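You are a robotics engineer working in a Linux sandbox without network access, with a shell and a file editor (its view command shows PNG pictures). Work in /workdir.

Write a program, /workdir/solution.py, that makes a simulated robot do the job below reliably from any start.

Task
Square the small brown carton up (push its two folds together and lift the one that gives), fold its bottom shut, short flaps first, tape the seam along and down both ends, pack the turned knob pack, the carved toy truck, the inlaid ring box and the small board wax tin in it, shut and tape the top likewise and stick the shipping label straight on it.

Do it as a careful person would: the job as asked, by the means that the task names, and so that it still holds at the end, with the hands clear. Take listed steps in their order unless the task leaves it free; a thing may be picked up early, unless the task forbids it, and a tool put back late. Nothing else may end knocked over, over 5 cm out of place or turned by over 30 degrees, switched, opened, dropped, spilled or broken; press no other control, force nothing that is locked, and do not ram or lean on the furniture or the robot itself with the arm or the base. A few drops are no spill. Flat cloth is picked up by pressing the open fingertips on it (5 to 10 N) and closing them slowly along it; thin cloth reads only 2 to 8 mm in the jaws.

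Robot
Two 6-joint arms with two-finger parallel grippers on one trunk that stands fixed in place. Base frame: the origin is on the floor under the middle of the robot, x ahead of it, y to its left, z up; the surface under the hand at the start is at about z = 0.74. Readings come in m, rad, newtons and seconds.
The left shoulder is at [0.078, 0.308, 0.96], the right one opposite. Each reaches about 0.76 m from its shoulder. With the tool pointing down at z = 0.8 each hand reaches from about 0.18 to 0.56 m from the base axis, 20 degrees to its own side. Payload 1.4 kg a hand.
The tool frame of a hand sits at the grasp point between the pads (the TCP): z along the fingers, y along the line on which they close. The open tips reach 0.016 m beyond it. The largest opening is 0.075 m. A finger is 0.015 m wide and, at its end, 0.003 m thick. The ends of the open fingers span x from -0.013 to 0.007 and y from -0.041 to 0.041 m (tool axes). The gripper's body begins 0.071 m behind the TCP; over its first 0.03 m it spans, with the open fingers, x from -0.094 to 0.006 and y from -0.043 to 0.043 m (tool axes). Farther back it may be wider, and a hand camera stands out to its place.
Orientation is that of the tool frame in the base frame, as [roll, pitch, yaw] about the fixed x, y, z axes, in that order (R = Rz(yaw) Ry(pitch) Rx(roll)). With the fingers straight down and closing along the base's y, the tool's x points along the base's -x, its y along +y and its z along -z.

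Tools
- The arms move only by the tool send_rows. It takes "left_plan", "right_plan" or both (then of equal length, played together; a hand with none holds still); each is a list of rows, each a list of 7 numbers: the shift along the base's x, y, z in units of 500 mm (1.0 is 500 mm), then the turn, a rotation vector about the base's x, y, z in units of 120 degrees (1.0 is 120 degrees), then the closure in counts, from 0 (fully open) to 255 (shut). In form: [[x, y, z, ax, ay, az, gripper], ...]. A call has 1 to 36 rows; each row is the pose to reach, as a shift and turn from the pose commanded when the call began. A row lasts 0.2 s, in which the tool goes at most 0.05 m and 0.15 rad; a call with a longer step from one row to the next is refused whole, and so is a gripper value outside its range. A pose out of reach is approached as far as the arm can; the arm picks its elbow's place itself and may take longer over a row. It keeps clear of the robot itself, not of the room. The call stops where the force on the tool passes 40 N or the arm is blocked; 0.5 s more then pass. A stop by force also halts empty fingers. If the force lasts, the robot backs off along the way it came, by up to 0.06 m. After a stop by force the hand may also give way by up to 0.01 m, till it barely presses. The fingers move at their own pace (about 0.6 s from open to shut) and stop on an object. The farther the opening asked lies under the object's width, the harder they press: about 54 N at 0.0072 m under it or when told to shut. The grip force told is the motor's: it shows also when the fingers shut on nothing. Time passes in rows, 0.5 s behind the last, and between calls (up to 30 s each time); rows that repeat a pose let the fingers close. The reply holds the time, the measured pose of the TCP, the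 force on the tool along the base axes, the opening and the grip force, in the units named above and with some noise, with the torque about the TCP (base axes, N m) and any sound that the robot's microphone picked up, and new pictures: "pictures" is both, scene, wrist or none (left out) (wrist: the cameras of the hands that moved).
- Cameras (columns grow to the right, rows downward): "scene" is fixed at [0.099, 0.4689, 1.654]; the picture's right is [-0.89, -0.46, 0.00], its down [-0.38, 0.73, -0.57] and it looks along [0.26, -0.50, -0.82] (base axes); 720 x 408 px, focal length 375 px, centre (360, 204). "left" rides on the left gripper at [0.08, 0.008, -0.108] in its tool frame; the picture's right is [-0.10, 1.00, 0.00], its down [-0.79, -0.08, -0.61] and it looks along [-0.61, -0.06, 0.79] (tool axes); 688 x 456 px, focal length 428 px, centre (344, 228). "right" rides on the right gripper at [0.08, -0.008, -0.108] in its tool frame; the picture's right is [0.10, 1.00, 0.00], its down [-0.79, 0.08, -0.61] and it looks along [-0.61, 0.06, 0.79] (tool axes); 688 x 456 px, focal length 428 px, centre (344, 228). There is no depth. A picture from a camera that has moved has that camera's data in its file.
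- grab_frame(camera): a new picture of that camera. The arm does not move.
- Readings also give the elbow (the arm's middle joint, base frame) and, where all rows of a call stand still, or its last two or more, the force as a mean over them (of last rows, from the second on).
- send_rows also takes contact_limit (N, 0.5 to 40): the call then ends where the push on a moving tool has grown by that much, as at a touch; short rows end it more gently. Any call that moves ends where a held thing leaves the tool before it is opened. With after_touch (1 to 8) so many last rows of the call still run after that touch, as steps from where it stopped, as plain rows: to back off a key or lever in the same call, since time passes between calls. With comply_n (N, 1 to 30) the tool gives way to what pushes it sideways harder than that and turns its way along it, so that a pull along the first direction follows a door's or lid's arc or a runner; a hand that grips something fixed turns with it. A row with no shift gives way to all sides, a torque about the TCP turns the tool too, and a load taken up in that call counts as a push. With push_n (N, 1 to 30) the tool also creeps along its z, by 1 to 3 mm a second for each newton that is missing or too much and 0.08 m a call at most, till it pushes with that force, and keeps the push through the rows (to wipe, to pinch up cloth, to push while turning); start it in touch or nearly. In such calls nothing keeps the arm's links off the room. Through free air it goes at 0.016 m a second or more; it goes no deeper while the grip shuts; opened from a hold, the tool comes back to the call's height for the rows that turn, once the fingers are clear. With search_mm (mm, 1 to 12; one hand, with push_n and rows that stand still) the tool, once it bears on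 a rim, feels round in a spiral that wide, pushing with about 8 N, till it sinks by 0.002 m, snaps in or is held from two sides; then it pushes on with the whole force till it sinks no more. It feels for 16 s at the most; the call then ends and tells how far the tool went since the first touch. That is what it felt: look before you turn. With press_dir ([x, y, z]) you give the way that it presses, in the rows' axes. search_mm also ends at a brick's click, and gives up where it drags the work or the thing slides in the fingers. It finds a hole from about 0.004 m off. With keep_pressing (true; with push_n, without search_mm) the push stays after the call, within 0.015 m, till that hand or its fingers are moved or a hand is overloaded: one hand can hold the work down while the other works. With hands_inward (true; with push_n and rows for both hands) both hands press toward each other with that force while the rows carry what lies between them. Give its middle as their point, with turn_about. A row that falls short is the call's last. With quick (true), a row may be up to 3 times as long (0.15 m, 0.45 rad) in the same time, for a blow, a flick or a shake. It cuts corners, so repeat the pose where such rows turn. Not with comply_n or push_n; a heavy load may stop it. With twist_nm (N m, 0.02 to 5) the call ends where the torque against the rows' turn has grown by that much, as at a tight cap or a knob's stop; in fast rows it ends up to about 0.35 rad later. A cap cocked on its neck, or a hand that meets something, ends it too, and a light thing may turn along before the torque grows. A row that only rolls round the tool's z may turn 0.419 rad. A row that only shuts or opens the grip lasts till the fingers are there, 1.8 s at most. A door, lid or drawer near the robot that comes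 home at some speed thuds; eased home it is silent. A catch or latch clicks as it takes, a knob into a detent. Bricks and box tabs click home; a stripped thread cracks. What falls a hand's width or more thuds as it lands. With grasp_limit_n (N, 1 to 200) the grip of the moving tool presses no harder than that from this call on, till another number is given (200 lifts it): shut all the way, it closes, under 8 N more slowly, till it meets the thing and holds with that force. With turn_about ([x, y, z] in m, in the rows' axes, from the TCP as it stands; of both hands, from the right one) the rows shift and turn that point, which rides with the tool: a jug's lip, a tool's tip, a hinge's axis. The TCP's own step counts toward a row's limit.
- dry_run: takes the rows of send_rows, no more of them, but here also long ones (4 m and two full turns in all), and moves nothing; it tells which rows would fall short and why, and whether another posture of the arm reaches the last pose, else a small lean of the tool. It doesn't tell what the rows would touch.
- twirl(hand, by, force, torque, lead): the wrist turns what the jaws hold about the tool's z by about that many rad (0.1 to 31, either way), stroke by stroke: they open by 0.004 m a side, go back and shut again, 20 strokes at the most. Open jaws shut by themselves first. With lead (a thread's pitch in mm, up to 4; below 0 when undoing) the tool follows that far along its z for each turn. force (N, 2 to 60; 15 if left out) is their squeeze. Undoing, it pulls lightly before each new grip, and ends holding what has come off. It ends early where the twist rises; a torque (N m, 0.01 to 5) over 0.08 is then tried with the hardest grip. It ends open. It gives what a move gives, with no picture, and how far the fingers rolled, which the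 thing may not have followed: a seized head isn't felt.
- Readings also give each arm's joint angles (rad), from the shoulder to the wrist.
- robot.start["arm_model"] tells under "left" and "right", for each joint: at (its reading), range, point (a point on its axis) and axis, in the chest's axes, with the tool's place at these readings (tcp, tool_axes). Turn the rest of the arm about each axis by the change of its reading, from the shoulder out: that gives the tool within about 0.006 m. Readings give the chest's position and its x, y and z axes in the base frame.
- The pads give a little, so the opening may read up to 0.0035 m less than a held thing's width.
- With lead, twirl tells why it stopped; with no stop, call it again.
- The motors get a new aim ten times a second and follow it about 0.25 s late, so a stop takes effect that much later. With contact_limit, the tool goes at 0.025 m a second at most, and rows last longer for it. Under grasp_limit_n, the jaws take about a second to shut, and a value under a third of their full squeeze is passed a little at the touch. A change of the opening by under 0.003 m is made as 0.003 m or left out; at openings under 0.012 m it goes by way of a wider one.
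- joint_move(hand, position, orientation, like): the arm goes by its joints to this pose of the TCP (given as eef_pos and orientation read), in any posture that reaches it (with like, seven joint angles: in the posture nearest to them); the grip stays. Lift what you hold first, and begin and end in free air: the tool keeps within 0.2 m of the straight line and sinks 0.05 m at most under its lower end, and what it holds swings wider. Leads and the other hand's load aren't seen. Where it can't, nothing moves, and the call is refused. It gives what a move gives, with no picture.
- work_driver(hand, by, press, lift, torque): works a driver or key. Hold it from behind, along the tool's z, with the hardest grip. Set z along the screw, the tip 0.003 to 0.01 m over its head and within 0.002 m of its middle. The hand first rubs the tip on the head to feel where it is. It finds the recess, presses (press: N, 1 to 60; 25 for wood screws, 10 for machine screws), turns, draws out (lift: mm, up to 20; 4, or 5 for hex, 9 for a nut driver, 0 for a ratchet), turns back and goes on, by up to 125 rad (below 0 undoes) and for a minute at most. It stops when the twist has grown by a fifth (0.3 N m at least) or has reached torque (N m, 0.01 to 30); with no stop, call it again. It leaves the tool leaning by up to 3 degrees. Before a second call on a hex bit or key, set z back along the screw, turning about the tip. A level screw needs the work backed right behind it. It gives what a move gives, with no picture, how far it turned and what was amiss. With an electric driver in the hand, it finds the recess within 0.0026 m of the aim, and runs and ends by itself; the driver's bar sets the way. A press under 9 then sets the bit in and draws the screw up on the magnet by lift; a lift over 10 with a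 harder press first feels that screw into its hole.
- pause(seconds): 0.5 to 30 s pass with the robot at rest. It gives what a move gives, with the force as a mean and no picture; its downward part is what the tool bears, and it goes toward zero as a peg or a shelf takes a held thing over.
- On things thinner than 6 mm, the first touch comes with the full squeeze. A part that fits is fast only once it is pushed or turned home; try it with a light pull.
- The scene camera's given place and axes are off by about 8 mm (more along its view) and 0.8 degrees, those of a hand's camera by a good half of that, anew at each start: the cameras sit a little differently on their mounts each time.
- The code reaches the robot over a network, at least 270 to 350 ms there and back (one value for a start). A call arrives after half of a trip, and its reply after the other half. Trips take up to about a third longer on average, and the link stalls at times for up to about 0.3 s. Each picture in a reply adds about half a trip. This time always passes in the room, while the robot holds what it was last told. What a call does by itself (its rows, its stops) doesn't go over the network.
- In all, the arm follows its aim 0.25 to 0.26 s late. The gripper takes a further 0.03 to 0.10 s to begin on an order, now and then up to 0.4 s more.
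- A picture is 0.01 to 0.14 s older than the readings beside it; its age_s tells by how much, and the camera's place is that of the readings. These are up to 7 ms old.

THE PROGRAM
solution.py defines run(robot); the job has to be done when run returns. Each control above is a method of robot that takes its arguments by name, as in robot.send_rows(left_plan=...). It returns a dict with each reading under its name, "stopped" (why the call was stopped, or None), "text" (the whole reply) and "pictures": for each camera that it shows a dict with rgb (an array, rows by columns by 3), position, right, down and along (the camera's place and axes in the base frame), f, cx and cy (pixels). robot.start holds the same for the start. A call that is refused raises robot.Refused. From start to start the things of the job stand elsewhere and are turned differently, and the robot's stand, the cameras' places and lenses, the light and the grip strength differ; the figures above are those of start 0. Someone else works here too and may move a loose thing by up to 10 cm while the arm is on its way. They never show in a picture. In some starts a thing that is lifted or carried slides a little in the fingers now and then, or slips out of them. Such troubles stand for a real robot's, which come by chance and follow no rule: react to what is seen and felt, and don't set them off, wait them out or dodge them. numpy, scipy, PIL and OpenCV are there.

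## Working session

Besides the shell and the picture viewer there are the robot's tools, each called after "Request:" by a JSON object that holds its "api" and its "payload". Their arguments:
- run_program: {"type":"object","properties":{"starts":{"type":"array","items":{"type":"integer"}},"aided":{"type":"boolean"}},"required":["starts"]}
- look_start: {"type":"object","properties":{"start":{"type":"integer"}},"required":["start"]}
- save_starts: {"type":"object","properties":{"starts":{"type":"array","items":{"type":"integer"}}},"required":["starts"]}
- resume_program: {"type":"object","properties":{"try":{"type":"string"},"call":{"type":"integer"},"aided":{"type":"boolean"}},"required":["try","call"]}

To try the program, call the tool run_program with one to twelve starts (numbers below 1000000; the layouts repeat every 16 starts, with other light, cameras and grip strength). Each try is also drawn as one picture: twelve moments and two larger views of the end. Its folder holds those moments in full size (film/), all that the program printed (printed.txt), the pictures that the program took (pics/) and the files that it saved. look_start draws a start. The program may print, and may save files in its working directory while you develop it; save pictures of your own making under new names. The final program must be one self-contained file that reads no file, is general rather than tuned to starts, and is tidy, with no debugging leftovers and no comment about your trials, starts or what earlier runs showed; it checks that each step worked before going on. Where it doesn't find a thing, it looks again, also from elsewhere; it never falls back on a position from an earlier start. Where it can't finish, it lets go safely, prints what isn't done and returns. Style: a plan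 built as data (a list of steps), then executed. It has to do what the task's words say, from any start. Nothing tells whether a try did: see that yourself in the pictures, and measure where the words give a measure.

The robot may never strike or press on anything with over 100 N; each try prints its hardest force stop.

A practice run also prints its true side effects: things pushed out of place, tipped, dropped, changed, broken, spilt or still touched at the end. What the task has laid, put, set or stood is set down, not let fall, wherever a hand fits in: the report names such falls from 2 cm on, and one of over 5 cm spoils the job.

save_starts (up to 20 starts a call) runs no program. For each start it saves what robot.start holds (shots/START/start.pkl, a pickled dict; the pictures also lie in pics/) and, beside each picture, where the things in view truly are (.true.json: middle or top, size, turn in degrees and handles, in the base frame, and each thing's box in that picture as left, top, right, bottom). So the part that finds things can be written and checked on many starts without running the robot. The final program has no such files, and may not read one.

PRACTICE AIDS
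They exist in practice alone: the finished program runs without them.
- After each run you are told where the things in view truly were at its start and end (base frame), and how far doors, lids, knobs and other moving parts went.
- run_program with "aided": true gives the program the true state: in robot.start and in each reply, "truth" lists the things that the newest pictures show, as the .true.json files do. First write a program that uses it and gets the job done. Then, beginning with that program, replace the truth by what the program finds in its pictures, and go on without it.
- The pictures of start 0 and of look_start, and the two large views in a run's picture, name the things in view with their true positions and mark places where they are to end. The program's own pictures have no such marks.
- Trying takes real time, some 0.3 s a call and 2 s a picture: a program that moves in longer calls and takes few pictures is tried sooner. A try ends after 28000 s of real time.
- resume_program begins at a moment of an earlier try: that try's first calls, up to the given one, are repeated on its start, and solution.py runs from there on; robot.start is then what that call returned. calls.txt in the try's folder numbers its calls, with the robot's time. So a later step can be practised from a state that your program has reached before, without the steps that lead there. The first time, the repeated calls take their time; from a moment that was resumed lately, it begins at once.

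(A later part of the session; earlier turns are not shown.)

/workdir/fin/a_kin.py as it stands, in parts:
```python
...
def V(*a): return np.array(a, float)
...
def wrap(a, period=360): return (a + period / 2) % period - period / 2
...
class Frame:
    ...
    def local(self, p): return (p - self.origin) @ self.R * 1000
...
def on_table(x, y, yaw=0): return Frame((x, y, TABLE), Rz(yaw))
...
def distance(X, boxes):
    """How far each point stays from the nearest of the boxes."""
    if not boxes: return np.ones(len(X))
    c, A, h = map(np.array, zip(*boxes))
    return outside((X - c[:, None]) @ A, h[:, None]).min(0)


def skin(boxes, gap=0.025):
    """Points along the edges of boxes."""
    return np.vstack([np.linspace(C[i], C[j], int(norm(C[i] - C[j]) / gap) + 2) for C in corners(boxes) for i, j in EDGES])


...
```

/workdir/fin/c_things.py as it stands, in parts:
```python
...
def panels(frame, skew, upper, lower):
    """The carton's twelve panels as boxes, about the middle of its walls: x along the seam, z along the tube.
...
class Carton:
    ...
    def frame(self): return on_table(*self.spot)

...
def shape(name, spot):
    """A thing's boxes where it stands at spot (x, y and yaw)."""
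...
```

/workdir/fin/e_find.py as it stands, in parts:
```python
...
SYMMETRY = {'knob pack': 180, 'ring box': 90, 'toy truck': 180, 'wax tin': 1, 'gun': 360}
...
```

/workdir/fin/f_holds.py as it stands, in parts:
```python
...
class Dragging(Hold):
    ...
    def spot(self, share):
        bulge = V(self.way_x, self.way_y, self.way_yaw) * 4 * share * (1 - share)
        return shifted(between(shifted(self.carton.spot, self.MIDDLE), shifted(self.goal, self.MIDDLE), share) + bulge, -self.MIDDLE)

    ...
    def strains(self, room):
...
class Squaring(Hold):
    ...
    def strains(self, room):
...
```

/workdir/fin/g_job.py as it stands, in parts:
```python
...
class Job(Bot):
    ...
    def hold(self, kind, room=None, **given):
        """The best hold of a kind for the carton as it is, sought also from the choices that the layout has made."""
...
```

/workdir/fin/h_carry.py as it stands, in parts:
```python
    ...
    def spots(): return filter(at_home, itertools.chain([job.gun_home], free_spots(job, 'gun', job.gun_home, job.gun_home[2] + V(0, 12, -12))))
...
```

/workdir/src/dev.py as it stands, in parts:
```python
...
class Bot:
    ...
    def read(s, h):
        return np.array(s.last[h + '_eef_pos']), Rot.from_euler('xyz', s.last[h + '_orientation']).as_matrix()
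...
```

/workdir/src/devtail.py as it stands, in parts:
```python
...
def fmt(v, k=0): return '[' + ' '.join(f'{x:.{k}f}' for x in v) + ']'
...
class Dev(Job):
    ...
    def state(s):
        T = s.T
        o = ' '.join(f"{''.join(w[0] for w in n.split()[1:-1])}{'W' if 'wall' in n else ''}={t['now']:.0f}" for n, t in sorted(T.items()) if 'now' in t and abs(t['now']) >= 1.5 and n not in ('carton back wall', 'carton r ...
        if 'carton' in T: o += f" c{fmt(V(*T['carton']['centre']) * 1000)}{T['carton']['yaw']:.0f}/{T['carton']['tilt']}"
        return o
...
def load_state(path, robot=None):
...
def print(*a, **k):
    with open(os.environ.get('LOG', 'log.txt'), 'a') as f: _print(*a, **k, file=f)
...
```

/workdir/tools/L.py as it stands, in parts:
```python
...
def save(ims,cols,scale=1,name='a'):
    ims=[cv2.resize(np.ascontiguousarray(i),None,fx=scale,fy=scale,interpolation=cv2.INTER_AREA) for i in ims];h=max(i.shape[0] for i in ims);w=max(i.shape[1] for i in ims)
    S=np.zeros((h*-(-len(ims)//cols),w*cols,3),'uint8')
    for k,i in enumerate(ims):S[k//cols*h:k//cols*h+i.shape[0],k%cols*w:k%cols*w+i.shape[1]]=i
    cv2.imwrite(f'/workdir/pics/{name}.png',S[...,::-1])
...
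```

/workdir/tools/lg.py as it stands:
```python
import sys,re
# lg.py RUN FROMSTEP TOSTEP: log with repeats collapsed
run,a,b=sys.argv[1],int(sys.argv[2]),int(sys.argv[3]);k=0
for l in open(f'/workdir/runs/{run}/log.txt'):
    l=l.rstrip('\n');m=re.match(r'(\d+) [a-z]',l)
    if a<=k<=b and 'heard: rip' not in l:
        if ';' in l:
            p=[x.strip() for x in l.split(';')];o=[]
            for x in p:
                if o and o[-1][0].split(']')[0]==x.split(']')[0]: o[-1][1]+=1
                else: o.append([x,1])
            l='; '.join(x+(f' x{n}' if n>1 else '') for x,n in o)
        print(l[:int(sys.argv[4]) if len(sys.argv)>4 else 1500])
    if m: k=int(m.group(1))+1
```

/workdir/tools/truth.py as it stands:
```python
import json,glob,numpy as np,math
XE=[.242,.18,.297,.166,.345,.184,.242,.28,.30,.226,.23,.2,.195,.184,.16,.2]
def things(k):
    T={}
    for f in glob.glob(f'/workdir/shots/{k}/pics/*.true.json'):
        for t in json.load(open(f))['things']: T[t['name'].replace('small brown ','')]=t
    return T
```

```bash
cd /workdir && sed -n '92,130p' runs/099_start29/calls.txt | cut -c1-170; ls runs/099_start29/film runs/099_start29/pics | head -80
```

```text
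92 221.5 s grab_frame
93 227.5 s send_rows
94 232.0 s send_rows
95 233.2 s send_rows
96 234.9 s send_rows
97 237.6 s send_rows
98 239.0 s send_rows
99 241.6 s send_rows
100 243.1 s send_rows
101 245.7 s send_rows
102 247.2 s send_rows
103 249.8 s send_rows
104 251.3 s send_rows
105 253.9 s send_rows
106 255.4 s send_rows
107 258.1 s send_rows
108 259.5 s send_rows
109 262.2 s send_rows
110 263.6 s send_rows
111 266.3 s send_rows
112 267.8 s send_rows
113 270.4 s send_rows
114 271.9 s send_rows
115 274.5 s send_rows
116 276.0 s send_rows
117 278.7 s send_rows
118 280.7 s send_rows
119 283.8 s send_rows
120 289.9 s send_rows
121 297.7 s pause
122 302.2 s send_rows
123 303.9 s send_rows
124 311.2 s send_rows
125 311.6 s grab_frame
126 316.5 s send_rows
127 316.8 s grab_frame
128 317.4 s grab_frame
129 326.1 s send_rows
130 330.8 s send_rows
runs/099_start29/film:
00_0s.png
01_37s.png
02_76s.png
03_143s.png
04_202s.png
05_275s.png
06_405s.png
07_515s.png
08_613s.png
09_710s.png
10_810s.png
11_891s.png

runs/099_start29/pics:
000_left.json
000_left.png
000_right.json
000_right.png
000_scene.json
000_scene.png
004_scene.json
004_scene.png
006_right.json
006_right.png
009_right.json
009_right.png
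011_right.json
011_right.png
014_right.json
014_right.png
018_right.json
018_right.png
021_right.json
021_right.png
023_right.json
023_right.png
026_right.json
026_right.png
030_left.json
030_left.png
033_left.json
033_left.png
035_left.json
035_left.png
038_left.json
038_left.png
040_left.json
040_left.png
043_left.json
043_left.png
045_left.json
045_left.png
048_left.json
048_left.png
051_left.json
051_left.png
056_left.json
056_left.png
076_right.json
076_right.png
108_left.json
108_left.png
110_left.json
110_left.png
113_right.json
113_right.png
115_right.json
115_right.png
116_scene.json
116_scene.png
155_right.json
155_right.png
157_right.json
157_right.png
158_scene.json
158_scene.png
163_left.json
163_left.png
165_left.json
```

View /workdir/runs/099_start35/film.png

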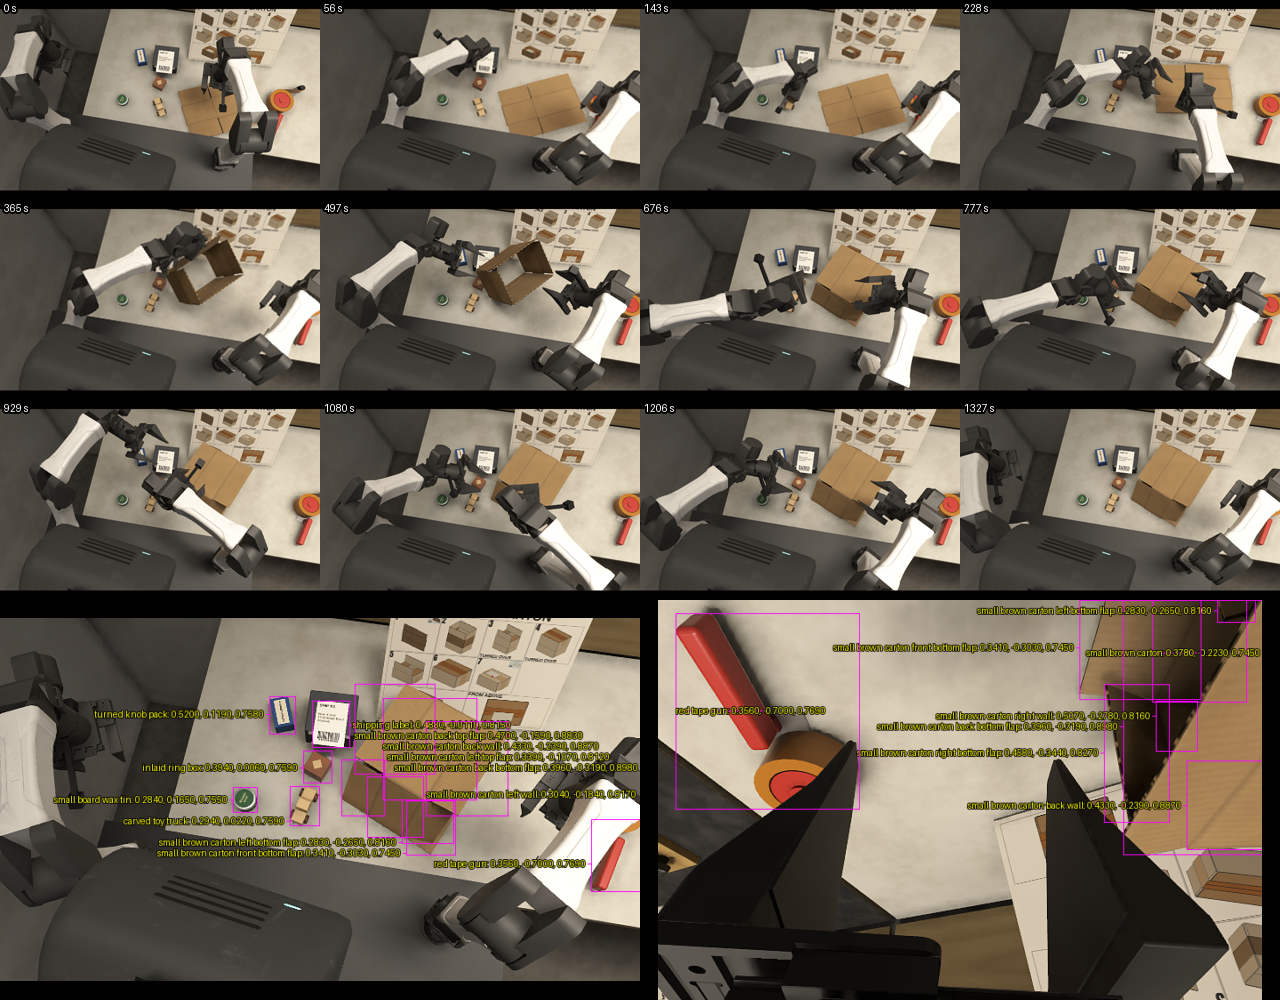

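```bash
cd /workdir && cat tools/lays.py; cat > /tmp/w1.py <<'E'
exec(open('/workdir/tools/L.py').read())
job=load_state('/workdir/runs/099_start35/s3.pkl')
print(job.spots, job.near, job.sides, job.carton.spot, job.carton.skew, job.carton.upper)
for n,t in job.T.items():
    if 'carton' not in n or n=='carton': print(n,t.get('centre'),t.get('yaw'))
h=job.hold(Raising,goal=job.layout.standing)
s=h.strains(job.room('carton'))
print([(i,round(x,1)) for i,x in enumerate(s) if x>0.5], len(s))
room=job.room('carton')
for angle in (0,30,60,90):
    middle=h.state(angle); boxes=panels(middle,h.carton.skew,h.carton.upper,h.carton.lower)
    for n in job.spots: print(angle,n,round(1000*distance(skin(boxes,0.04),shape(n,job.spots[n])).min()),end='; ')
    print()
E
python3 /tmp/w1.py
```

```text
exec(open('/workdir/tools/L.py').read())
from truth import *
LEAF=[(.71,-.305,0),(.617,-.252,4),(.71,-.255,0),(.569,-.323,3),(.83,-.29,0),(.66,-.265,0),(.71,-.265,-5),(.75,-.17,0),(.745,-.35,0),(.70,-.16,0),(.713,-.125,0),(.68,-.33,0),(.644,-.284,4),(.65,-.185,0),(.60,-.17,0),(.725,-.22,0)]
SIDES=[.35,.33,.43,.344,.296,.37,.4,.45,.35,.45,.49,.28,.444,.35,.4,.44]
FLAT=[(.506,-.221,-89),(.382,-.209,-96),(.523,-.255,-116),(.302,-.241,-66),(.551,-.217,-120),(.365,-.21,-100),(.414,-.129,-28),(.423,-.136,-75),(.494,-.114,-99),(.464,-.133,-95),(.448,-.163,2),(.33,-.221,-87),(.362,-.193,-1),(.418,-.194,-73),(.316,-.078,-58),(.437,-.09,-100)]
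def lay(k):
    T=things(k);t=T.get('shipping label');f=T.get('label feeder')
    lab=V(*t['centre'][:2],t['yaw']) if t else shifted(V(*f['centre'][:2],f['yaw']),0,-26)
    return dict(feeder=lab,leaflet=V(*LEAF[k]))
def fixed(k): return Room([b for n,s in lay(k).items() for b in shape(n,s)],XE[k],dict.fromkeys(HANDS,0))
def show(h): return ' '.join(f'{n}={getattr(h,n):.{0 if abs(c[1])>1 else 2}f}' for n,c in h.CHOICES.items())+f' | {h.left_over:.1f}'
def why(h,room_,th=0.7):
    S=Room.strain;log={}
    def st(self,ways,work=(),mm=7):
        r=S(self,ways,work,mm);K=['lim','give','self','behind','table','fixed','work','arm'];names=[h_[0]+':'+k for h_ in ways for k in K]+['apart']
        for n,v in zip(names,r):
            if v>th: log[n]=max(log.get(n,0),v)
        return [0*v for v in r]
    Room.strain=st;r=max(h.strains(room_));Room.strain=S
    if r>th: log['other']=r
    return ' '.join(f'{n}={v:.1f}' for n,v in log.items())
def each(h,room):
    S=Room.strain;K=['lim','give','self','behind','table','fixed','work','arm'];n=[0]
    def st(self,ways,work=(),mm=7):
        r=S(self,ways,work,mm);names=[h_[0]+':'+k for h_ in ways for k in K]+['apart']
        print(n[0],' '.join(f'{a}={v:.1f}' for a,v in zip(names,r) if v>0.3), *[fmt(np.degrees(w.solve(h_)[0])) for h_,w in ways.items()]);n[0]+=1
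        return r
    Room.strain=st;h.strains(room);Room.strain=S
{'feeder': array([ 4.86270271e-01, -6.43392952e-03, -8.76941616e+01]), 'leaflet': array([ 0.56261467, -0.32988584,  5.        ]), 'gun': array([  0.349,  -0.7  , -20.   ]), 'knob pack': array([ 0.52170653,  0.11548475, 20.64876107]), 'toy truck': array([ 2.89000000e-01,  2.00000000e-02, -1.93792058e+02]), 'ring box': array([ 3.96559018e-01, -1.53334834e-03, -1.12236219e+02]), 'wax tin': array([  0.28596868,   0.16511318, -32.76567824])} 0.15400000000000008 (np.float64(-0.8), np.float64(0.33600000000000096)) [  0.42859831  -0.27379459 -78.67670251] 85.67816768980315 [ 1.38615379 -0.1258581  -0.18240911  1.73509473]
turned knob pack [0.52, 0.119, 0.758] -159.0
carved toy truck [0.294, 0.022, 0.759] -13.0
inlaid ring box [0.394, 0.002, 0.759] -19.0
small board wax tin [0.284, 0.165, 0.755] -17.0
shipping label [0.488, -0.011, 0.815] -88.0
label feeder [0.514, -0.01, 0.777] -88.0
red tape gun [0.356, -0.7, 0.769] -20.0
carton [0.428, -0.27, 0.742] -78.0
  Raising -9 40 16 90 0.36 -0.03 0.03 | 13.0
[(8, np.float64(13.0)), (38, np.float64(0.7))] 56
0 feeder 76; 0 leaflet -3; 0 gun 230; 0 knob pack 222; 0 toy truck 163; 0 ring box 124; 0 wax tin 305; 
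30 feeder 19; 30 leaflet 72; 30 gun 292; 30 knob pack 173; 30 toy truck 103; 30 ring box 56; 30 wax tin 246; 
60 feeder 20; 60 leaflet 59; 60 gun 334; 60 knob pack 138; 60 toy truck 69; 60 ring box 42; 60 wax tin 211; 
90 feeder 37; 90 leaflet 17; 90 gun 339; 90 knob pack 169; 90 toy truck 64; 90 ring box 25; 90 wax tin 199; 
```

```bash
cd /workdir && sed -n '128,152p' runs/099_start35/calls.txt | cut -c1-100 | tr '\n' ';'; ls runs/099_start35/pics/*.png | xargs -n1 basename | tr '\n' ' ' | cut -c1-900
```

```text
128 327.6 s grab_frame;129 336.0 s send_rows;130 339.0 s send_rows;131 339.4 s grab_frame;132 339.9 s grab_frame;133 346.7 s send_rows;134 351.2 s send_rows;135 352.4 s send_rows;136 353.6 s send_rows;137 355.4 s send_rows;138 357.5 s send_rows;139 365.3 s send_rows;140 367.0 s send_rows;141 368.6 s send_rows;142 372.0 s send_rows;143 372.3 s grab_frame;144 378.1 s send_rows;145 378.5 s grab_frame;146 382.3 s send_rows;147 382.6 s grab_frame;148 388.9 s send_rows;149 389.3 s grab_frame;150 389.8 s grab_frame;151 396.4 s send_rows;152 400.4 s send_rows;000_left.png 000_right.png 000_scene.png 003_scene.png 005_right.png 008_right.png 010_right.png 013_right.png 016_right.png 020_right.png 023_right.png 025_right.png 029_left.png 032_left.png 035_left.png 038_left.png 040_left.png 043_left.png 045_left.png 048_left.png 050_left.png 055_left.png 074_right.png 105_left.png 108_left.png 110_right.png 112_right.png 113_scene.png 156_right.png 159_right.png 160_scene.png 172_left.png 174_left.png 176_right.png 179_right.png 180_scene.png 184_left.png 186_left.png 189_right.png 191_right.png 192_scene.png 196_left.png 199_left.png 201_right.png 203_right.png 204_scene.png 212_left.png 214_left.png 216_right.png 218_right.png 219_scene.png 223_left.png 225_left.png 227_right.png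 230_right.png 231_scene.png 235_left.png 237_left.png 239_right.png 242_right.png 243_scene.png 290_left.png 292_left.png 294_right.png 296_right.png 297_scene.png 301
```

```bash
cd /workdir && cat > /tmp/w2.py <<'E'
exec(open('/workdir/tools/L.py').read())
d='/workdir/runs/099_start35/pics/'
save([cv2.imread(d+n+'.png')[...,::-1] for n in ('160_scene','172_left','174_left','176_right','179_right','180_scene')],3,0.7)
E
python3 /tmp/w2.py
```

```text
(no output)
```

View /workdir/pics/a.png

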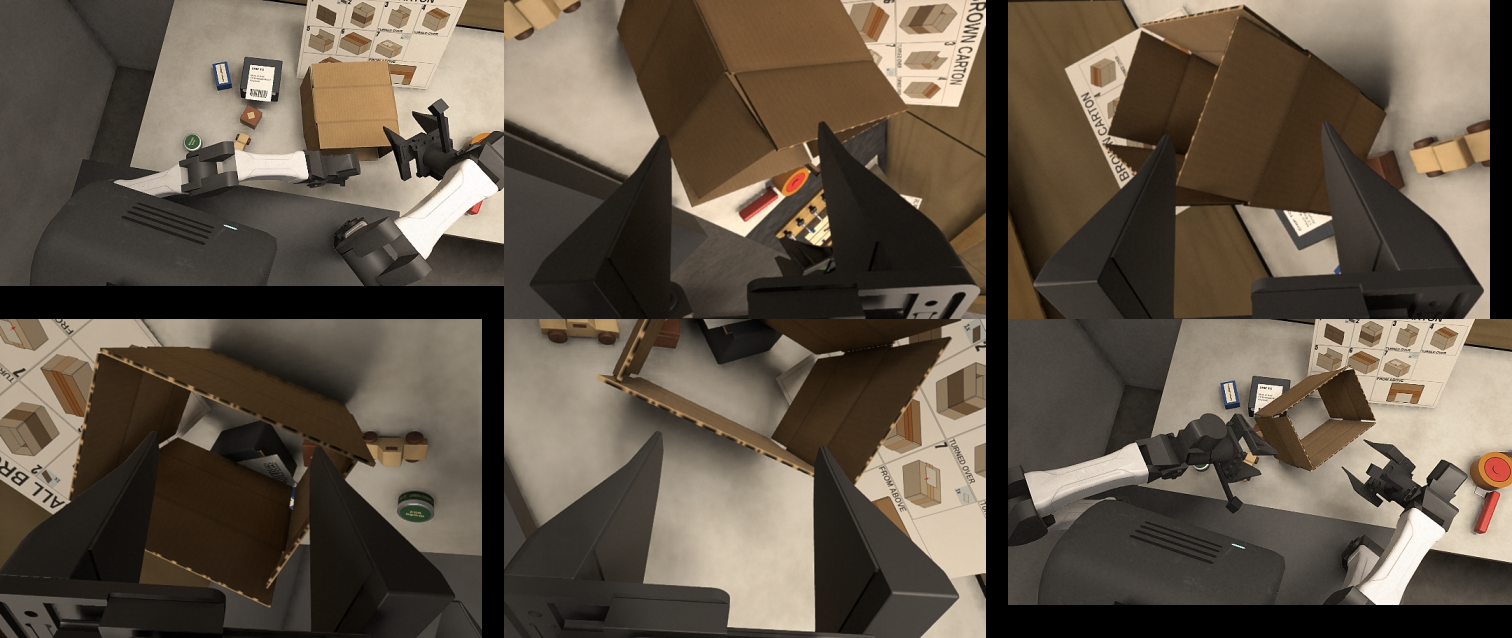

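```bash
cd /workdir && echo "== 31"; python3 tools/lg.py 099_start31 0 3 250;  python3 tools/lg.py 099_start31 6 9 250 | grep -v '^#' ; echo "== 36"; python3 tools/lg.py 099_start36 0 3 250; python3 tools/lg.py 099_start36 7 12 250 | grep -v '^#'
```

```text
== 31
  see #39 [428 -95 -101] 0.99 n18 err[6 -8 -0]-1
0 look the table over #39 cpu9 real87 m268 
  layout [446 -97 -76] [413 -90 -44] [424 -78 -86] [418 -73 -98] [0.7]
1 choose where to work #39 cpu20 real203 m268 
  Dragging 0.00 0.00 0 -39 19 18 -0 153 -20 8 3 | 0.0
  ring #39 0.2 l10[443 103 -101][461 148 -101]
  gun #54 0.0 r0[494 -477 -23][501 -532 0]
#60 NOTE stopped in row 5 (right hand): the held thing left the tool; the commanded pose is now the []
  gun #62 0.0 r0[491 -477 -22][501 -532 0]
  Dragging 0.00 0.00 0 -39 19 18 -0 153 -20 8 3 | 0.0
  ['[-5 4]', '[34 1]']
  ['[-6 5]', '[-42 1]']
  ['[-6 5]', '[-38 -1]']
  see #97 [448 -94 -85] 0.95 n5 err[5 -10 -0]-0
  Squaring -8 83 29 180 29 | 3.6
  Dragging -0.00 -0.00 0 -34 14 19 0 141 -20 8 1 | 0.0
  Dragging -0.00 -0.00 0 -34 14 19 0 141 -20 8 1 | 0.0
  ['[-3 1]', '[24 1]']
  ['[-2 3]', '[-6 3]']
  ['[-2 3]', '[-7 2]']
  see #117 [452 -95 -81] 0.90 n5 err[3 -8 -0]-0
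  Squaring -15 77 33 180 29 | 3.6
  Dragging 0.00 0.00 0 -36 15 19 0 140 -20 8 0 | 0.0
  Dragging 0.00 0.00 0 -36 15 19 0 140 -20 8 0 | 0.0
  ['[-4 1]', '[11 2]']
  ['[-4 1]', '[10 2]']
  ['[-3 1]', '[7 2]']
  see #137 [452 -95 -81] 0.93 n5 err[3 -8 -0]-1
  Squaring -15 77 33 180 29 | 3.4
  Dragging 0.00 0.00 0 -36 15 19 0 140 -20 8 0 | 0.0
  Dragging 0.00 0.00 0 -36 15 19 0 140 -20 8 0 | 0.0
  ['[-5 -0]', '[9 3]']
  ['[-4 -0]', '[8 2]']
  ['[-4 -0]', '[6 2]']
  see #156 [450 -97 -80] 0.96 n5 err[4 -11 -0]-1
  Squaring -14 78 33 180 29 | 2.5
  Dragging 0.00 0.00 0 -36 15 19 0 140 -20 8 0 | 0.0
  Dragging 0.00 0.00 0 -36 15 19 0 140 -20 8 0 | 0.0
  ['[-2 3]', '[9 1]']
  ['[-2 2]', '[9 2]']
  ['[-1 2]', '[7 1]']
  see #175 [452 -96 -80] 0.89 n5 err[4 -9 -0]-1
  Squaring -17 77 34 180 29 | 2.9
  Dragging 0.00 0.00 0 -36 15 19 0 140 -20 8 0 | 0.0
  Dragging 0.00 0.00 0 -36 15 19 0 140 -20 8 0 | 0.0
  ['[-3 3]', '[8 1]']
  ['[-3 2]', '[8 1]']
  ['[-3 2]', '[7 1]']
  see #194 [451 -96 -80] 0.92 n5 err[3 -9 -0]-1
  Squaring -16 77 34 180 29 | 2.6
  Dragging 0.00 0.00 0 -36 15 19 0 140 -20 8 0 | 0.0
  Dragging 0.00 0.00 0 -36 15 19 0 140 -20 8 0 | 0.0
  ['[-4 1]', '[8 1]']
  ['[-4 1]', '[7 1]']
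  ['[-3 0]', '[7 1]']
  see #214 [451 -96 -79] 0.91 n5 err[4 -10 -0]-0
  Squaring -17 77 34 180 29 | 2.3
  Dragging 0.00 0.00 0 -36 15 19 0 140 -20 8 0 | 0.0
  Dragging 0.00 0.00 0 -36 15 19 0 140 -20 8 0 | 0.0
  ['[-2 2]', '[7 1]']
  ['[-2 2]', '[7 1]']
  ['[-2 2]', '[7 1]']
  see #234 [447 -101 -78] 0.99 n5 err[3 -11 -0]-1
  TROUBLE #234 square: the carton does not slide into place
  see #246 [447 -102 -78] 0.92 n5 err[5 -11 -0]-1
  Squaring -11 79 33 180 29 | 1.8
  ledge -119 [7.0 6.9 7.3 7.3 6.8 6.9 6.9 7.0 8.7 9.6 9.9]
    0 7.5
  see #288 [450 -93 -78] 0.94 n5 sk90 [0 1 -2 2] err[0 -8 -0]-1
2 square the carton up #288 cpu46 real922 m268 
  Raising 0 46 17 89 0.30 0.00 0.00 | 0.0
  see #305 [410 -85 -43] 0.86 n5 sk85 [-2 1 1 -1] err[-4 -6 0]-1
3 stand it bottom up #305 cpu2 real986 m268 
  gun #359 0.0 r0[501 -532 0][381 -552 50]
  Taping 83 40.49 -63 29 -36 52 -44 31 -61 | 0.5
  see #425 [409 -83 -44] 0.89 n5 sk88 [90 90 90 90] err[-6 -8 0]-2
  tape [0.67 0.66 0.67 0.69 0.71] bb=90 fb=90 lb=91 lW=88 rb=94 c[363 -134 866]-42/90
6 tape the bottom #425 cpu4 real1411 m268 bb=90 fb=90 lb=91 lW=88 rb=94 c[363 -134 866]-42/90
  Turning 0.00 -0.00 2 -77 -2 19 6 76 -2 10 9 | 0.0
  Turning 0.00 -0.00 2 -77 -2 19 6 76 -2 10 9 | 0.0
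  ['[-3 -4]', '[0 2]']
  see #440 [417 -82 -51] 0.92 n5 sk87 [90 90 90 90] err[-4 -7 0]-1
  Turning 0.00 0.00 1 -80 -0 19 -2 83 -1 11 9 | 0.0
  Turning 0.00 0.00 1 -80 -0 19 -2 83 -1 11 9 | 0.0
  ['[-1 -2]', '[2 -2]']
  see #457 [422 -68 -78] 0.91 n5 sk87 [90 90 90 90] err[-0 -7 0]-1
  Tipping 45 50 -12 | 0.1
  Tipping 45 50 -12 | 0.1
  see #475 [339 -57 -95] 0.67 n5 sk90 [-0 -5 -2 -0] err[4 -6 0]-2
7 lay it on its side #475 cpu16 real1598 m268 
  gun #475 40.0 
  TROUBLE #475 stand_up: there is no way to move the gun
  see #487 [336 -61 -94] 0.74 n5 sk90 [2 -4 -1 3] err[8 -9 0]-1
  gun #487 40.0 
  TROUBLE #487 stand_up: there is no way to move the gun
  see #500 [337 -59 -94] 0.76 n5 sk90 [3 0 -4 5] err[5 -8 0]-1
  gun #500 40.0 
  TROUBLE #500 stand_up: there is no way to move the gun
  see #512 [335 -58 -95] 0.65 n5 sk90 [3 -1 -2 5] err[5 -9 0]-2
FAILED 8 stand it on its bottom #512: there is no way to move the gun
== 36
  see #34 [551 -216 -120] 0.96 n15 err[-1 -0 -0]-0
0 look the table over #34 cpu8 real74 m244 
  layout [488 -96 -88] [426 -94 -45] [449 -78 -82] [458 -71 -91] [0.7]
1 choose where to work #34 cpu22 real192 m244 
  Dragging 0.00 -0.05 12 -85 -98 29 50 140 -20 8 0 | 0.4
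  knob #34 0.0 l10[505 103 7][513 160 7]
  ring #49 1.8 l40[643 95 -98][633 140 -143]
  wax  #64 0.3 l10[384 -73 -28][413 120 17]
  Dragging 0.00 -0.05 12 -85 -98 29 50 140 -20 8 0 | 0.4
  ['[-9 2]', '[-6 8]']
  ['[-9 1]', '[-6 8]']
  ['[-6 -2]', '[-5 4]']
  see #99 [498 -101 -91] 0.99 n5 err[0 0 -0]-0
  Squaring -25 75 35 180 29 | 0.0
  Raising 0 45 16 90 0.30 0.00 0.00 | 0.0
  Squaring -25 75 35 180 29 | 0.0
  ledge -119 [2.3 2.1 2.1 2.7 2.1 2.2 2.3 2.1 4.4 5.1 8.8]
    2 3.3
  see #144 [501 -95 -90] 0.81 n5 sk90 [5 -0 2 0] err[-4 -0 -0]1
2 square the carton up #144 cpu13 real485 m244 
  Raising 0 45 16 90 0.30 0.00 0.00 | 0.0
  see #163 [417 -90 -45] 0.75 n5 sk84 [-0 2 -2 0] err[-1 0 0]0
3 stand it bottom up #163 cpu2 real565 m244 
  Turning 0.00 0.00 0 -78 -0 20 7 79 -2 11 13 | 0.0
  Turning 0.00 0.00 0 -78 -0 20 7 79 -2 11 13 | 0.0
  ['[-1 -2]', '[-10 -1]']
  ['[-2 -2]', '[-7 -2]']
  ['[-2 -1]', '[-5 -1]']
  see #436 [439 -86 -65] 0.84 n5 sk88 [90 90 90 90] err[-2 2 0]-1
  Turning 0.00 0.00 0 -80 -4 20 7 78 -1 10 10 | 0.0
  Turning 0.00 0.00 0 -80 -4 20 7 78 -1 10 10 | 0.0
  ['[5 -1]', '[-10 -2]']
  ['[1 -3]', '[-7 -2]']
  ['[0 -3]', '[-6 -1]']
  see #457 [441 -82 -67] 0.91 n5 sk87 [90 90 90 90] err[-3 1 0]-0
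  Turning 0.00 0.00 0 -80 -4 20 7 78 -1 10 10 | 0.0
  Turning 0.00 0.00 0 -80 -4 20 7 78 -1 10 10 | 0.0
  ['[-0 -5]', '[-9 -2]']
  ['[-1 -4]', '[-8 -2]']
  ['[-0 -4]', '[-7 -1]']
  see #476 [442 -82 -69] 0.76 n5 sk87 [90 90 90 90] err[-3 1 0]-1
  Turning 0.00 0.00 0 -80 -4 20 7 78 -1 10 10 | 0.0
  Turning 0.00 0.00 0 -80 -4 20 7 78 -1 10 10 | 0.0
  ['[1 -5]', '[-8 -1]']
  ['[1 -4]', '[-6 -1]']
  ['[1 -4]', '[-6 -1]']
  #488 realigned left
  #490 realigned left
  #492 realigned left
  see #500 [443 -81 -70] 0.88 n4 sk87 [90 90 90 90] err[-3 1 0]-1
  Turning 0.00 0.00 0 -80 -4 20 7 78 -1 10 10 | 0.0
  Turning 0.00 0.00 0 -80 -4 20 7 78 -1 10 10 | 0.0
  ['[3 -5]', '[-7 -3]']
  ['[1 -5]', '[-7 -2]']
  ['[-4 -5]', '[-4 -1]']
  see #521 [444 -80 -70] 0.90 n5 sk87 [90 90 90 90] err[-2 1 0]0
  Turning 0.00 0.00 0 -80 -4 20 7 78 -1 10 10 | 0.0
  Turning 0.00 0.00 0 -80 -4 20 7 78 -1 10 10 | 0.0
  ['[2 -4]', '[-9 -2]']
  ['[1 -4]', '[-7 -1]']
  ['[-2 -4]', '[-6 -1]']
  see #542 [442 -80 -70] 0.88 n5 sk87 [90 90 90 90] err[-3 0 0]0
  Turning 0.00 0.00 0 -80 -4 20 7 78 -1 10 10 | 0.0
  Turning 0.00 0.00 0 -80 -4 20 7 78 -1 10 10 | 0.0
  ['[1 -5]', '[-9 -2]']
  ['[-0 -5]', '[-7 -2]']
  ['[-0 -4]', '[-6 -1]']
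  see #561 [443 -81 -72] 0.75 n5 sk87 [90 90 90 90] err[-2 1 0]-2
  Turning 0.00 0.00 0 -80 -4 20 7 79 -1 10 9 | 0.0
  Turning 0.00 0.00 0 -80 -4 20 7 79 -1 10 9 | 0.0
  ['[3 -4]', '[-8 -1]']
  ['[-2 -5]', '[-5 0]']
  see #578 [445 -80 -72] 0.80 n5 sk87 [90 90 90 90] err[-2 1 0]-1
  TROUBLE #578 lay_down: the carton does not slide into place
  see #591 [444 -80 -71] 0.88 n5 sk87 [90 90 90 90] err[-2 1 0]-0
  Turning 0.00 0.00 0 -80 -4 20 7 79 -1 10 10 | 0.0
  Turning 0.00 0.00 0 -80 -4 20 7 79 -1 10 10 | 0.0
  ['[-1 -10]', '[-4 -3]']
  ['[-2 -9]', '[-3 -3]']
  ['[-2 -8]', '[-3 -2]']
  see #611 [438 -82 -72] 0.81 n5 sk87 [90 90 90 90] err[0 2 0]-0
  Tipping 45 49 -11 | 0.1
  Tipping 45 49 -11 | 0.1
  see #630 [432 -72 -93] 0.77 n5 sk90 [-2 -1 0 2] err[3 0 0]0
7 lay it on its side #630 cpu45 real1922 m244 
  Raising 0 46 19 88 0.30 0.00 0.00 | 0.1
  see #646 [418 -96 -45] 0.75 n5 sk90 [2 2 4 3] err[1 1 2]-1
8 stand it on its bottom #646 cpu2 real1955 m244 
  knob #646 14.6 l10[513 160 7][493 80 -120]
  wax  #646 0.2 l20[413 120 17][433 220 62]
  knob #662 2.9 l10[513 160 7][413 120 0]
  knob #677 0.7 r30[413 120 0][413 -320 -30]
  knob pack miss [-1 -0 1]
  see #715 [420 -98 -44] 0.80 n3 sk90 [-0 1 3 3] err[3 1 2]0
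9 pack the knob pack #715 cpu10 real2071 m244 
  toy  #715 40.0 
  TROUBLE #715 pack: there is no way to move the toy truck
  see #727 [421 -96 -44] 0.72 n5 sk90 [-1 4 2 2] err[3 3 2]-0
  toy  #727 40.0 
  TROUBLE #727 pack: there is no way to move the toy truck
  see #739 [419 -97 -43] 0.71 n5 sk90 [1 3 1 2] err[1 1 2]1
  toy  #739 40.0 
  TROUBLE #739 pack: there is no way to move the toy truck
  see #751 [418 -97 -44] 0.85 n5 sk90 [1 2 1 2] err[1 1 2]0
FAILED 10 pack the toy truck #751: there is no way to move the toy truck
```

```bash
cd /workdir && echo "== 37"; python3 tools/lg.py 099_start37 0 3 250;  python3 tools/lg.py 099_start37 7 12 250 | grep -v '^#' ; echo "== 24"; python3 tools/lg.py 099_start24 9 12 250; echo "== 41"; python3 tools/lg.py 099_start41 9 12 250 | grep -v '^#'
```

```text
== 37
  see #40 [370 -212 -100] 0.96 n18 err[2 5 -0]-0
0 look the table over #40 cpu9 real84 m268 
  layout [423 -148 -64] [415 -99 -43] [429 -112 -87] [426 -113 -93] [0.8]
1 choose where to work #40 cpu26 real217 m272 
  Dragging 0.00 0.00 0 -57 -7 22 0 140 -20 8 0 | 0.1
  wax  #40 0.2 l0[311 38 80][269 80 80]
  ring #52 0.2 r40[394 -51 -175][589 -60 -220]
  gun #68 0.0 r10[470 -524 13][469 -580 20]
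  Dragging 0.00 0.00 0 -57 -7 22 0 140 -20 8 0 | 0.1
  ['[-10 2]', '[24 14]']
  ['[-12 -4]', '[-2 1]']
  ['[-9 -3]', '[-3 1]']
  see #103 [432 -143 -68] 0.85 n5 err[1 4 -0]0
  Squaring -8 53 34 155 25 | 4.4
  Dragging 0.00 0.00 0 -45 14 20 0 140 -20 8 0 | 0.0
  ring #103 0.3 r40[589 -60 -220][609 -80 -265]
  Dragging 0.00 0.00 0 -45 14 20 0 140 -20 8 0 | 0.0
  ['[-7 -6]', '[2 0]']
  ['[-6 -5]', '[2 0]']
  ['[-2 -3]', '[2 2]']
  see #138 [429 -148 -66] 0.80 n5 err[4 4 -0]-0
  Squaring -4 49 35 154 23 | 3.2
  ledge -117 [5.8 5.8 5.6 5.9 5.8 5.5 5.7 5.7 5.6 8.8 8.2 8.2]
    0 5.8
  see #179 [436 -146 -70] 0.92 n3 sk89 [2 -0 2 0] err[4 6 -0]-1
2 square the carton up #179 cpu20 real632 m272 
  Raising 0 47 20 88 0.30 0.00 0.00 | 0.1
  see #196 [414 -96 -41] 0.87 n5 sk81 [1 2 -2 2] err[4 5 0]-0
3 stand it bottom up #196 cpu2 real700 m272 
  Turning -0.00 -0.00 -1 -76 -0 18 -0 74 -3 11 3 | 0.0
  Turning -0.00 -0.00 -1 -76 -0 18 -0 74 -3 11 3 | 0.0
  ['[-7 -1]', '[-7 4]']
  ['[-6 -1]', '[-6 3]']
  ['[-5 -0]', '[-5 3]']
  see #337 [426 -110 -58] 0.88 n5 sk88 [90 90 90 90] err[4 7 0]0
  Turning 0.00 0.00 0 -81 -6 22 3 76 -0 8 3 | 0.0
  Turning 0.00 0.00 0 -81 -6 22 3 76 -0 8 3 | 0.0
  ['[2 -2]', '[-5 0]']
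  see #354 [428 -116 -78] 0.92 n5 sk86 [90 90 90 90] err[1 6 0]-0
  Tipping 45 47 -14 | 0.1
  Tipping 45 47 -14 | 0.1
  see #374 [357 -110 -93] 0.73 n5 sk90 [1 2 1 7] err[4 5 0]-1
7 lay it on its side #374 cpu12 real1375 m273 
  gun #374 0.0 r0[385 -561 49][389 -620 40]
  Raising -1 50 25 87 0.32 0.00 0.00 | 0.6
  see #406 [411 -105 -41] 0.71 n5 sk90 [5 6 -3 5] err[11 3 2]0
8 stand it on its bottom #406 cpu3 real1493 m273 
  knob #406 2.9 l20[398 263 -161][269 180 90]
  knob #420 0.5 r30[269 180 90][309 -240 90]
  knob pack miss [2 1 2]
  see #452 [409 -105 -40] 0.81 n3 sk90 [4 4 -7 6] err[8 1 2]1
9 pack the knob pack #452 cpu7 real1671 m273 
  toy  #452 0.5 r30[373 132 -174][289 -240 -90]
  toy truck miss [4 8 6]
  see #490 [413 -97 -44] 0.89 n3 sk90 [1 2 -3 7] err[10 4 2]-0
10 pack the toy truck #490 cpu4 real1772 m273 
  ring #490 40.0 
  wax  #490 0.0 l0[269 80 80][329 220 80]
  ring #503 12.7 r30[609 -80 -265][289 120 150]
  ring #511 40.0 
  TROUBLE #511 pack: there is no way to move the ring box
  see #523 [408 -93 -44] 0.81 n5 sk90 [1 3 -6 7] err[7 3 2]0
  ring #523 13.8 r30[601 -86 -264][289 120 150]
  ring #532 13.7 r30[603 -89 -267][289 120 150]
  ring #540 13.7 r30[603 -89 -267][289 120 150]
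  ring #548 13.5 r30[603 -89 -263][289 120 150]
  ring #557 13.5 r30[603 -89 -263][289 120 150]
  ring #563 13.5 r30[603 -91 -263][289 120 150]
  ring #572 13.5 r30[603 -91 -263][289 120 150]
  TROUBLE #580 pack: the ring box cannot be picked up
  see #592 [355 -77 -56] 0.63 n5 sk90 [3 3 -6 5] err[4 2 2]2
  Shifting 0 45 16 90 0.30 0.00 0.00 | 0.0
  see #610 [413 -109 -43] 0.71 n5 sk90 [3 6 -2 4] err[12 3 2]-0
  ring #610 13.9 r40[639 -73 -267][249 120 -180]
  TROUBLE #611 pack: the right hand finds no free way
  see #624 [411 -106 -43] 0.78 n5 sk90 [3 4 -1 7] err[9 3 2]-0
FAILED 11 pack the ring box #624: the right hand finds no free way
== 24
  knob #409 12.0 l10[473 100 -195][473 100 -180]
  toy  #409 0.1 l20[374 133 71][453 220 116]
  knob #425 3.6 l10[473 100 -195][373 140 -180]
  knob #436 0.8 r30[373 140 -180][373 -280 150]
  knob pack miss [-0 1 3]
  see #474 [410 -83 -43] 0.76 n3 sk90 [-0 2 2 1] err[-7 -3 2]1
9 pack the knob pack #474 cpu9 real1643 m268 
  toy  #474 2.9 l0[453 220 116][373 140 -180]
  toy  #491 0.6 r30[373 140 -180][353 -260 150]
#493 NOTE None ['right hand out of reach, approached as far as the arm can: row 28 (row 28: the arm would meet the other arm; short by 0.']
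  #494 realigned right
  toy truck miss [2 1 29]
  toy truck miss [3 8 11]
  see #535 [413 -76 -46] 0.78 n3 sk90 [-1 4 2 0] err[-5 -4 2]2
10 pack the toy truck #535 cpu7 real1782 m268 
  ring #535 3.1 l20[548 168 -128][353 140 -150]
#543 NOTE stopped in row 5 (left hand): the held thing left the tool; the commanded pose is now the  []
  ring #545 3.1 l20[550 165 -129][353 140 -150]
  ring #559 0.7 r20[353 140 -150][353 -260 -120]
  ring box miss [1 1 2]
  see #596 [413 -76 -45] 0.86 n3 sk90 [-0 2 2 -0] err[-7 -4 2]3
11 pack the ring box #596 cpu11 real1891 m268 
  wax  #598 0.7 l0[356 263 127][373 160 -180]
  wax  #601 0.7 l0[349 238 127][373 160 -180]
  wax tin miss [3 6 14]
  wax tin miss [6 5 12]
  wax tin miss [9 11 17]
  wax tin miss [8 9 17]
  see #654 [416 -79 -47] 0.77 n3 sk90 [0 -2 -0 0] err[-8 -5 2]2
12 pack the wax tin #654 cpu15 real2005 m268 
== 41
  knob #335 12.0 l10[297 340 -16][265 -172 -90]
  toy  #335 0.3 l10[307 164 -49][305 228 -4]
  knob #351 3.0 l0[297 340 -16][285 128 30]
  knob #363 0.4 r10[285 128 30][325 -232 -60]
  knob pack miss [-0 0 3]
  see #401 [404 -62 -38] 0.70 n3 sk90 [-3 3 4 -0] err[-12 4 2]4
9 pack the knob pack #401 cpu8 real1432 m273 
  toy  #401 3.0 l0[305 228 -4][285 128 60]
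  toy  #414 0.4 r10[285 128 60][325 -232 -60]
  toy truck miss [0 1 28]
  toy truck miss [1 9 11]
  see #454 [407 -59 -41] 0.86 n3 sk90 [-2 3 3 -1] err[-8 5 2]2
10 pack the toy truck #454 cpu8 real1640 m273 
  ring #454 2.2 l30[410 158 -102][305 108 -120]
  #483 realigned right
  TROUBLE #529 pack: the ring box cannot be picked up
  see #542 [405 -57 -40] 0.73 n5 sk90 [-0 3 -1 3] err[-12 5 2]3
  ring box miss [1 0 3]
  see #591 [404 -61 -40] 0.86 n3 sk90 [2 3 4 0] err[-10 3 2]2
11 pack the ring box #591 cpu20 real1945 m273 
  wax  #591 1.0 l10[552 277 126][305 168 -180]
  wax tin miss [5 7 15]
  wax tin miss [5 2 12]
  wax tin miss [9 7 15]
  wax tin miss [9 7 12]
  see #648 [413 -64 -41] 0.81 n3 sk90 [2 2 3 -1] err[-12 3 2]4
12 pack the wax tin #648 cpu14 real2064 m273 
```

```bash
cd /workdir && cat > /tmp/w3.py <<'E'
exec(open('/workdir/tools/L.py').read())
N={'knob pack':'turned knob pack','toy truck':'carved toy truck','ring box':'inlaid ring box','wax tin':'small board wax tin'}
for s in (24,26,27,28,30,32,36,37,41):
    print('==',s)
    for k in (10,11,12,13):
        f=f'/workdir/runs/099_start{s}/s{k}.pkl'
        if not os.path.exists(f): continue
        job=load_state(f);T=job.T;c=T['carton']
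        yaw=job.carton.spot[2]+wrap(c['yaw']-job.carton.spot[2],180)
        bw=T['carton back wall']['centre'];mid=(V(*c['centre'])+V(*bw))/2
        at=on_table(mid[0],mid[1],yaw)
        o=f"{k} est-true {fmt(at.local(job.carton.frame.origin)[:2])} {job.carton.spot[2]-yaw:.1f} |"
        for n in list(N)[:k-9]:
            t=T[N[n]];o+=f" {n[:4]}{fmt(at.local(V(*t['centre'])))}{wrap(t['yaw']-yaw,SYMMETRY[n] if n!='wax tin' else 1):.0f}/{t.get('tilt',0)}"
        print(o)
E
python3 /tmp/w3.py; for s in 24 26 27 28 30 32 36 37 41; do echo $s $(grep -m1 'see #' runs/099_start$s/log.txt) $(grep ' miss' runs/099_start$s/log.txt | sed 's/ miss//' | tr '\n' ' '); done
```

```text
== 24
10 est-true [-9 -3] 1.4 | knob[-11 17 24]1/3
11 est-true [-6 -4] 1.8 | knob[-8 25 24]3/3 toy [-1 -34 24]11/4
12 est-true [-7 -4] 2.8 | knob[-8 25 24]3/3 toy [-1 -34 24]11/4 ring[2 15 60]1/3
13 est-true [-8 -5] 2.1 | knob[-13 24 24]2/3 toy [-4 -35 24]14/4 ring[-30 13 62]0/3 wax [70 -19 34]0/85
== 26
10 est-true [-2 -8] -0.3 | knob[-13 14 24]1/3
11 est-true [-4 -9] 1.2 | knob[-9 30 24]1/3 toy [-4 -34 24]4/4
12 est-true [-3 -9] 1.5 | knob[-9 30 24]1/3 toy [-4 -34 24]4/4 ring[-5 14 61]2/3
13 est-true [-1 -8] 0.4 | knob[-11 30 24]1/3 toy [-7 -34 24]4/4 ring[-8 15 61]1/3 wax [56 -5 32]0/26
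== 27
10 est-true [7 15] 0.3 | knob[-12 14 24]0/3
11 est-true [7 11] -0.3 | knob[-12 15 24]1/3 toy [-13 -38 24]9/4
12 est-true [7 11] 0.3 | knob[-12 15 24]1/3 toy [-13 -38 24]9/4 ring[-7 13 61]0/3
13 est-true [6 15] 0.3 | knob[-13 14 24]1/3 toy [-11 -38 24]9/4 ring[-6 12 61]0/3 wax [63 -7 22]0/0
== 28
10 est-true [-0 -1] -0.2 | knob[-16 18 24]1/3
11 est-true [-2 -2] 0.5 | knob[-14 28 24]4/3 toy [1 -28 24]2/2
12 est-true [-1 -4] 0.4 | knob[-14 28 24]4/3 toy [1 -28 23]1/2 ring[-3 16 60]1/3
13 est-true [-2 -3] -0.0 | knob[-14 28 24]4/3 toy [-2 -29 24]2/3 ring[-3 16 60]0/3 wax [69 -5 31]0/23
== 30
10 est-true [-10 -3] -0.4 | knob[-12 15 24]1/3
11 est-true [-9 -3] -1.2 | knob[-7 27 24]0/3 toy [-2 -31 24]5/3
12 est-true [-9 -2] -0.5 | knob[-7 27 24]0/3 toy [-2 -31 24]5/3 ring[-4 13 61]-1/3
13 est-true [-9 -1] -0.7 | knob[-7 27 24]0/3 toy [-2 -31 24]5/3 ring[-4 13 61]-1/3 wax [70 -5 22]0/0
== 32
10 est-true [5 7] 1.1 | knob[-12 18 24]1/3
11 est-true [-0 7] 1.2 | knob[-12 25 24]2/3 toy [-12 -35 24]4/4
12 est-true [2 7] 3.3 | knob[-12 25 24]2/3 toy [-12 -35 24]4/4 ring[-5 14 60]1/3
13 est-true [5 6] 1.7 | knob[-12 24 24]2/3 toy [-11 -35 24]4/4 ring[-5 15 60]3/3 wax [58 -2 22]0/0
== 36
10 est-true [0 1] 0.4 | knob[-11 16 24]-1/3
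== 37
10 est-true [6 2] 1.0 | knob[-7 17 24]1/3
11 est-true [7 4] -0.4 | knob[-4 28 24]2/3 toy [2 -33 24]3/2
== 41
10 est-true [-10 3] 3.7 | knob[-11 18 24]1/3
11 est-true [-9 5] 1.9 | knob[-7 34 24]0/3 toy [-5 -31 24]7/4
12 est-true [-10 3] 1.9 | knob[-8 33 24]0/3 toy [-5 -31 24]7/4 ring[3 16 60]0/3
13 est-true [-10 2] 3.9 | knob[-12 32 24]-2/3 toy [-9 -32 24]7/4 ring[-18 16 61]-8/3 wax [61 -13 34]0/85
24 see #39 [471 -113 -97] 0.89 n18 err[-1 -11 -0]1 knob pack [-0 1 3] toy truck [2 1 29] toy truck [3 8 11] ring box [1 1 2] wax tin [3 6 14] wax tin [6 5 12] wax tin [9 11 17] wax tin [8 9 17]
26 see #37 [436 -167 2] 0.91 n17 err[-12 -3 -0]0 knob pack [1 1 3] toy truck [1 0 28] toy truck [2 7 10] ring box [1 2 4] wax tin [5 3 13] wax tin [2 1 4]
27 see #40 [330 -216 -84] 0.91 n18 err[-3 11 -0]1 knob pack [1 -0 -1] toy truck [1 2 23] toy truck [0 1 23] toy truck [1 2 23] toy truck [1 1 22] ring box [-0 1 1] wax tin [2 0 3]
28 see #39 [356 -193 -1] 0.91 n18 err[-6 -0 -0]0 knob pack [0 2 2] toy truck [2 2 7] ring box [2 1 2] wax tin [2 4 11]
30 see #39 [308 -75 -58] 0.94 n18 err[-7 -6 -0]-0 knob pack [0 2 4] toy truck [3 4 8] ring box [3 1 3] wax tin [1 1 2]
32 see #39 [513 -216 -88] 0.96 n18 err[-5 7 -0]1 knob pack [0 2 3] toy truck [1 -0 14] toy truck [3 6 10] ring box [-0 1 1] wax tin [1 1 5]
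36 see #34 [551 -216 -120] 0.96 n15 err[-1 -0 -0]-0 knob pack [-1 -0 1]
37 see #40 [370 -212 -100] 0.96 n18 err[2 5 -0]-0 knob pack [2 1 2] toy truck [4 8 6]
41 see #39 [457 -122 -93] 0.98 n18 err[-11 -7 -0]2 knob pack [-0 0 3] toy truck [0 1 28] toy truck [1 9 11] ring box [1 0 3] wax tin [5 7 15] wax tin [5 2 12] wax tin [9 7 15] wax tin [9 7 12]
```

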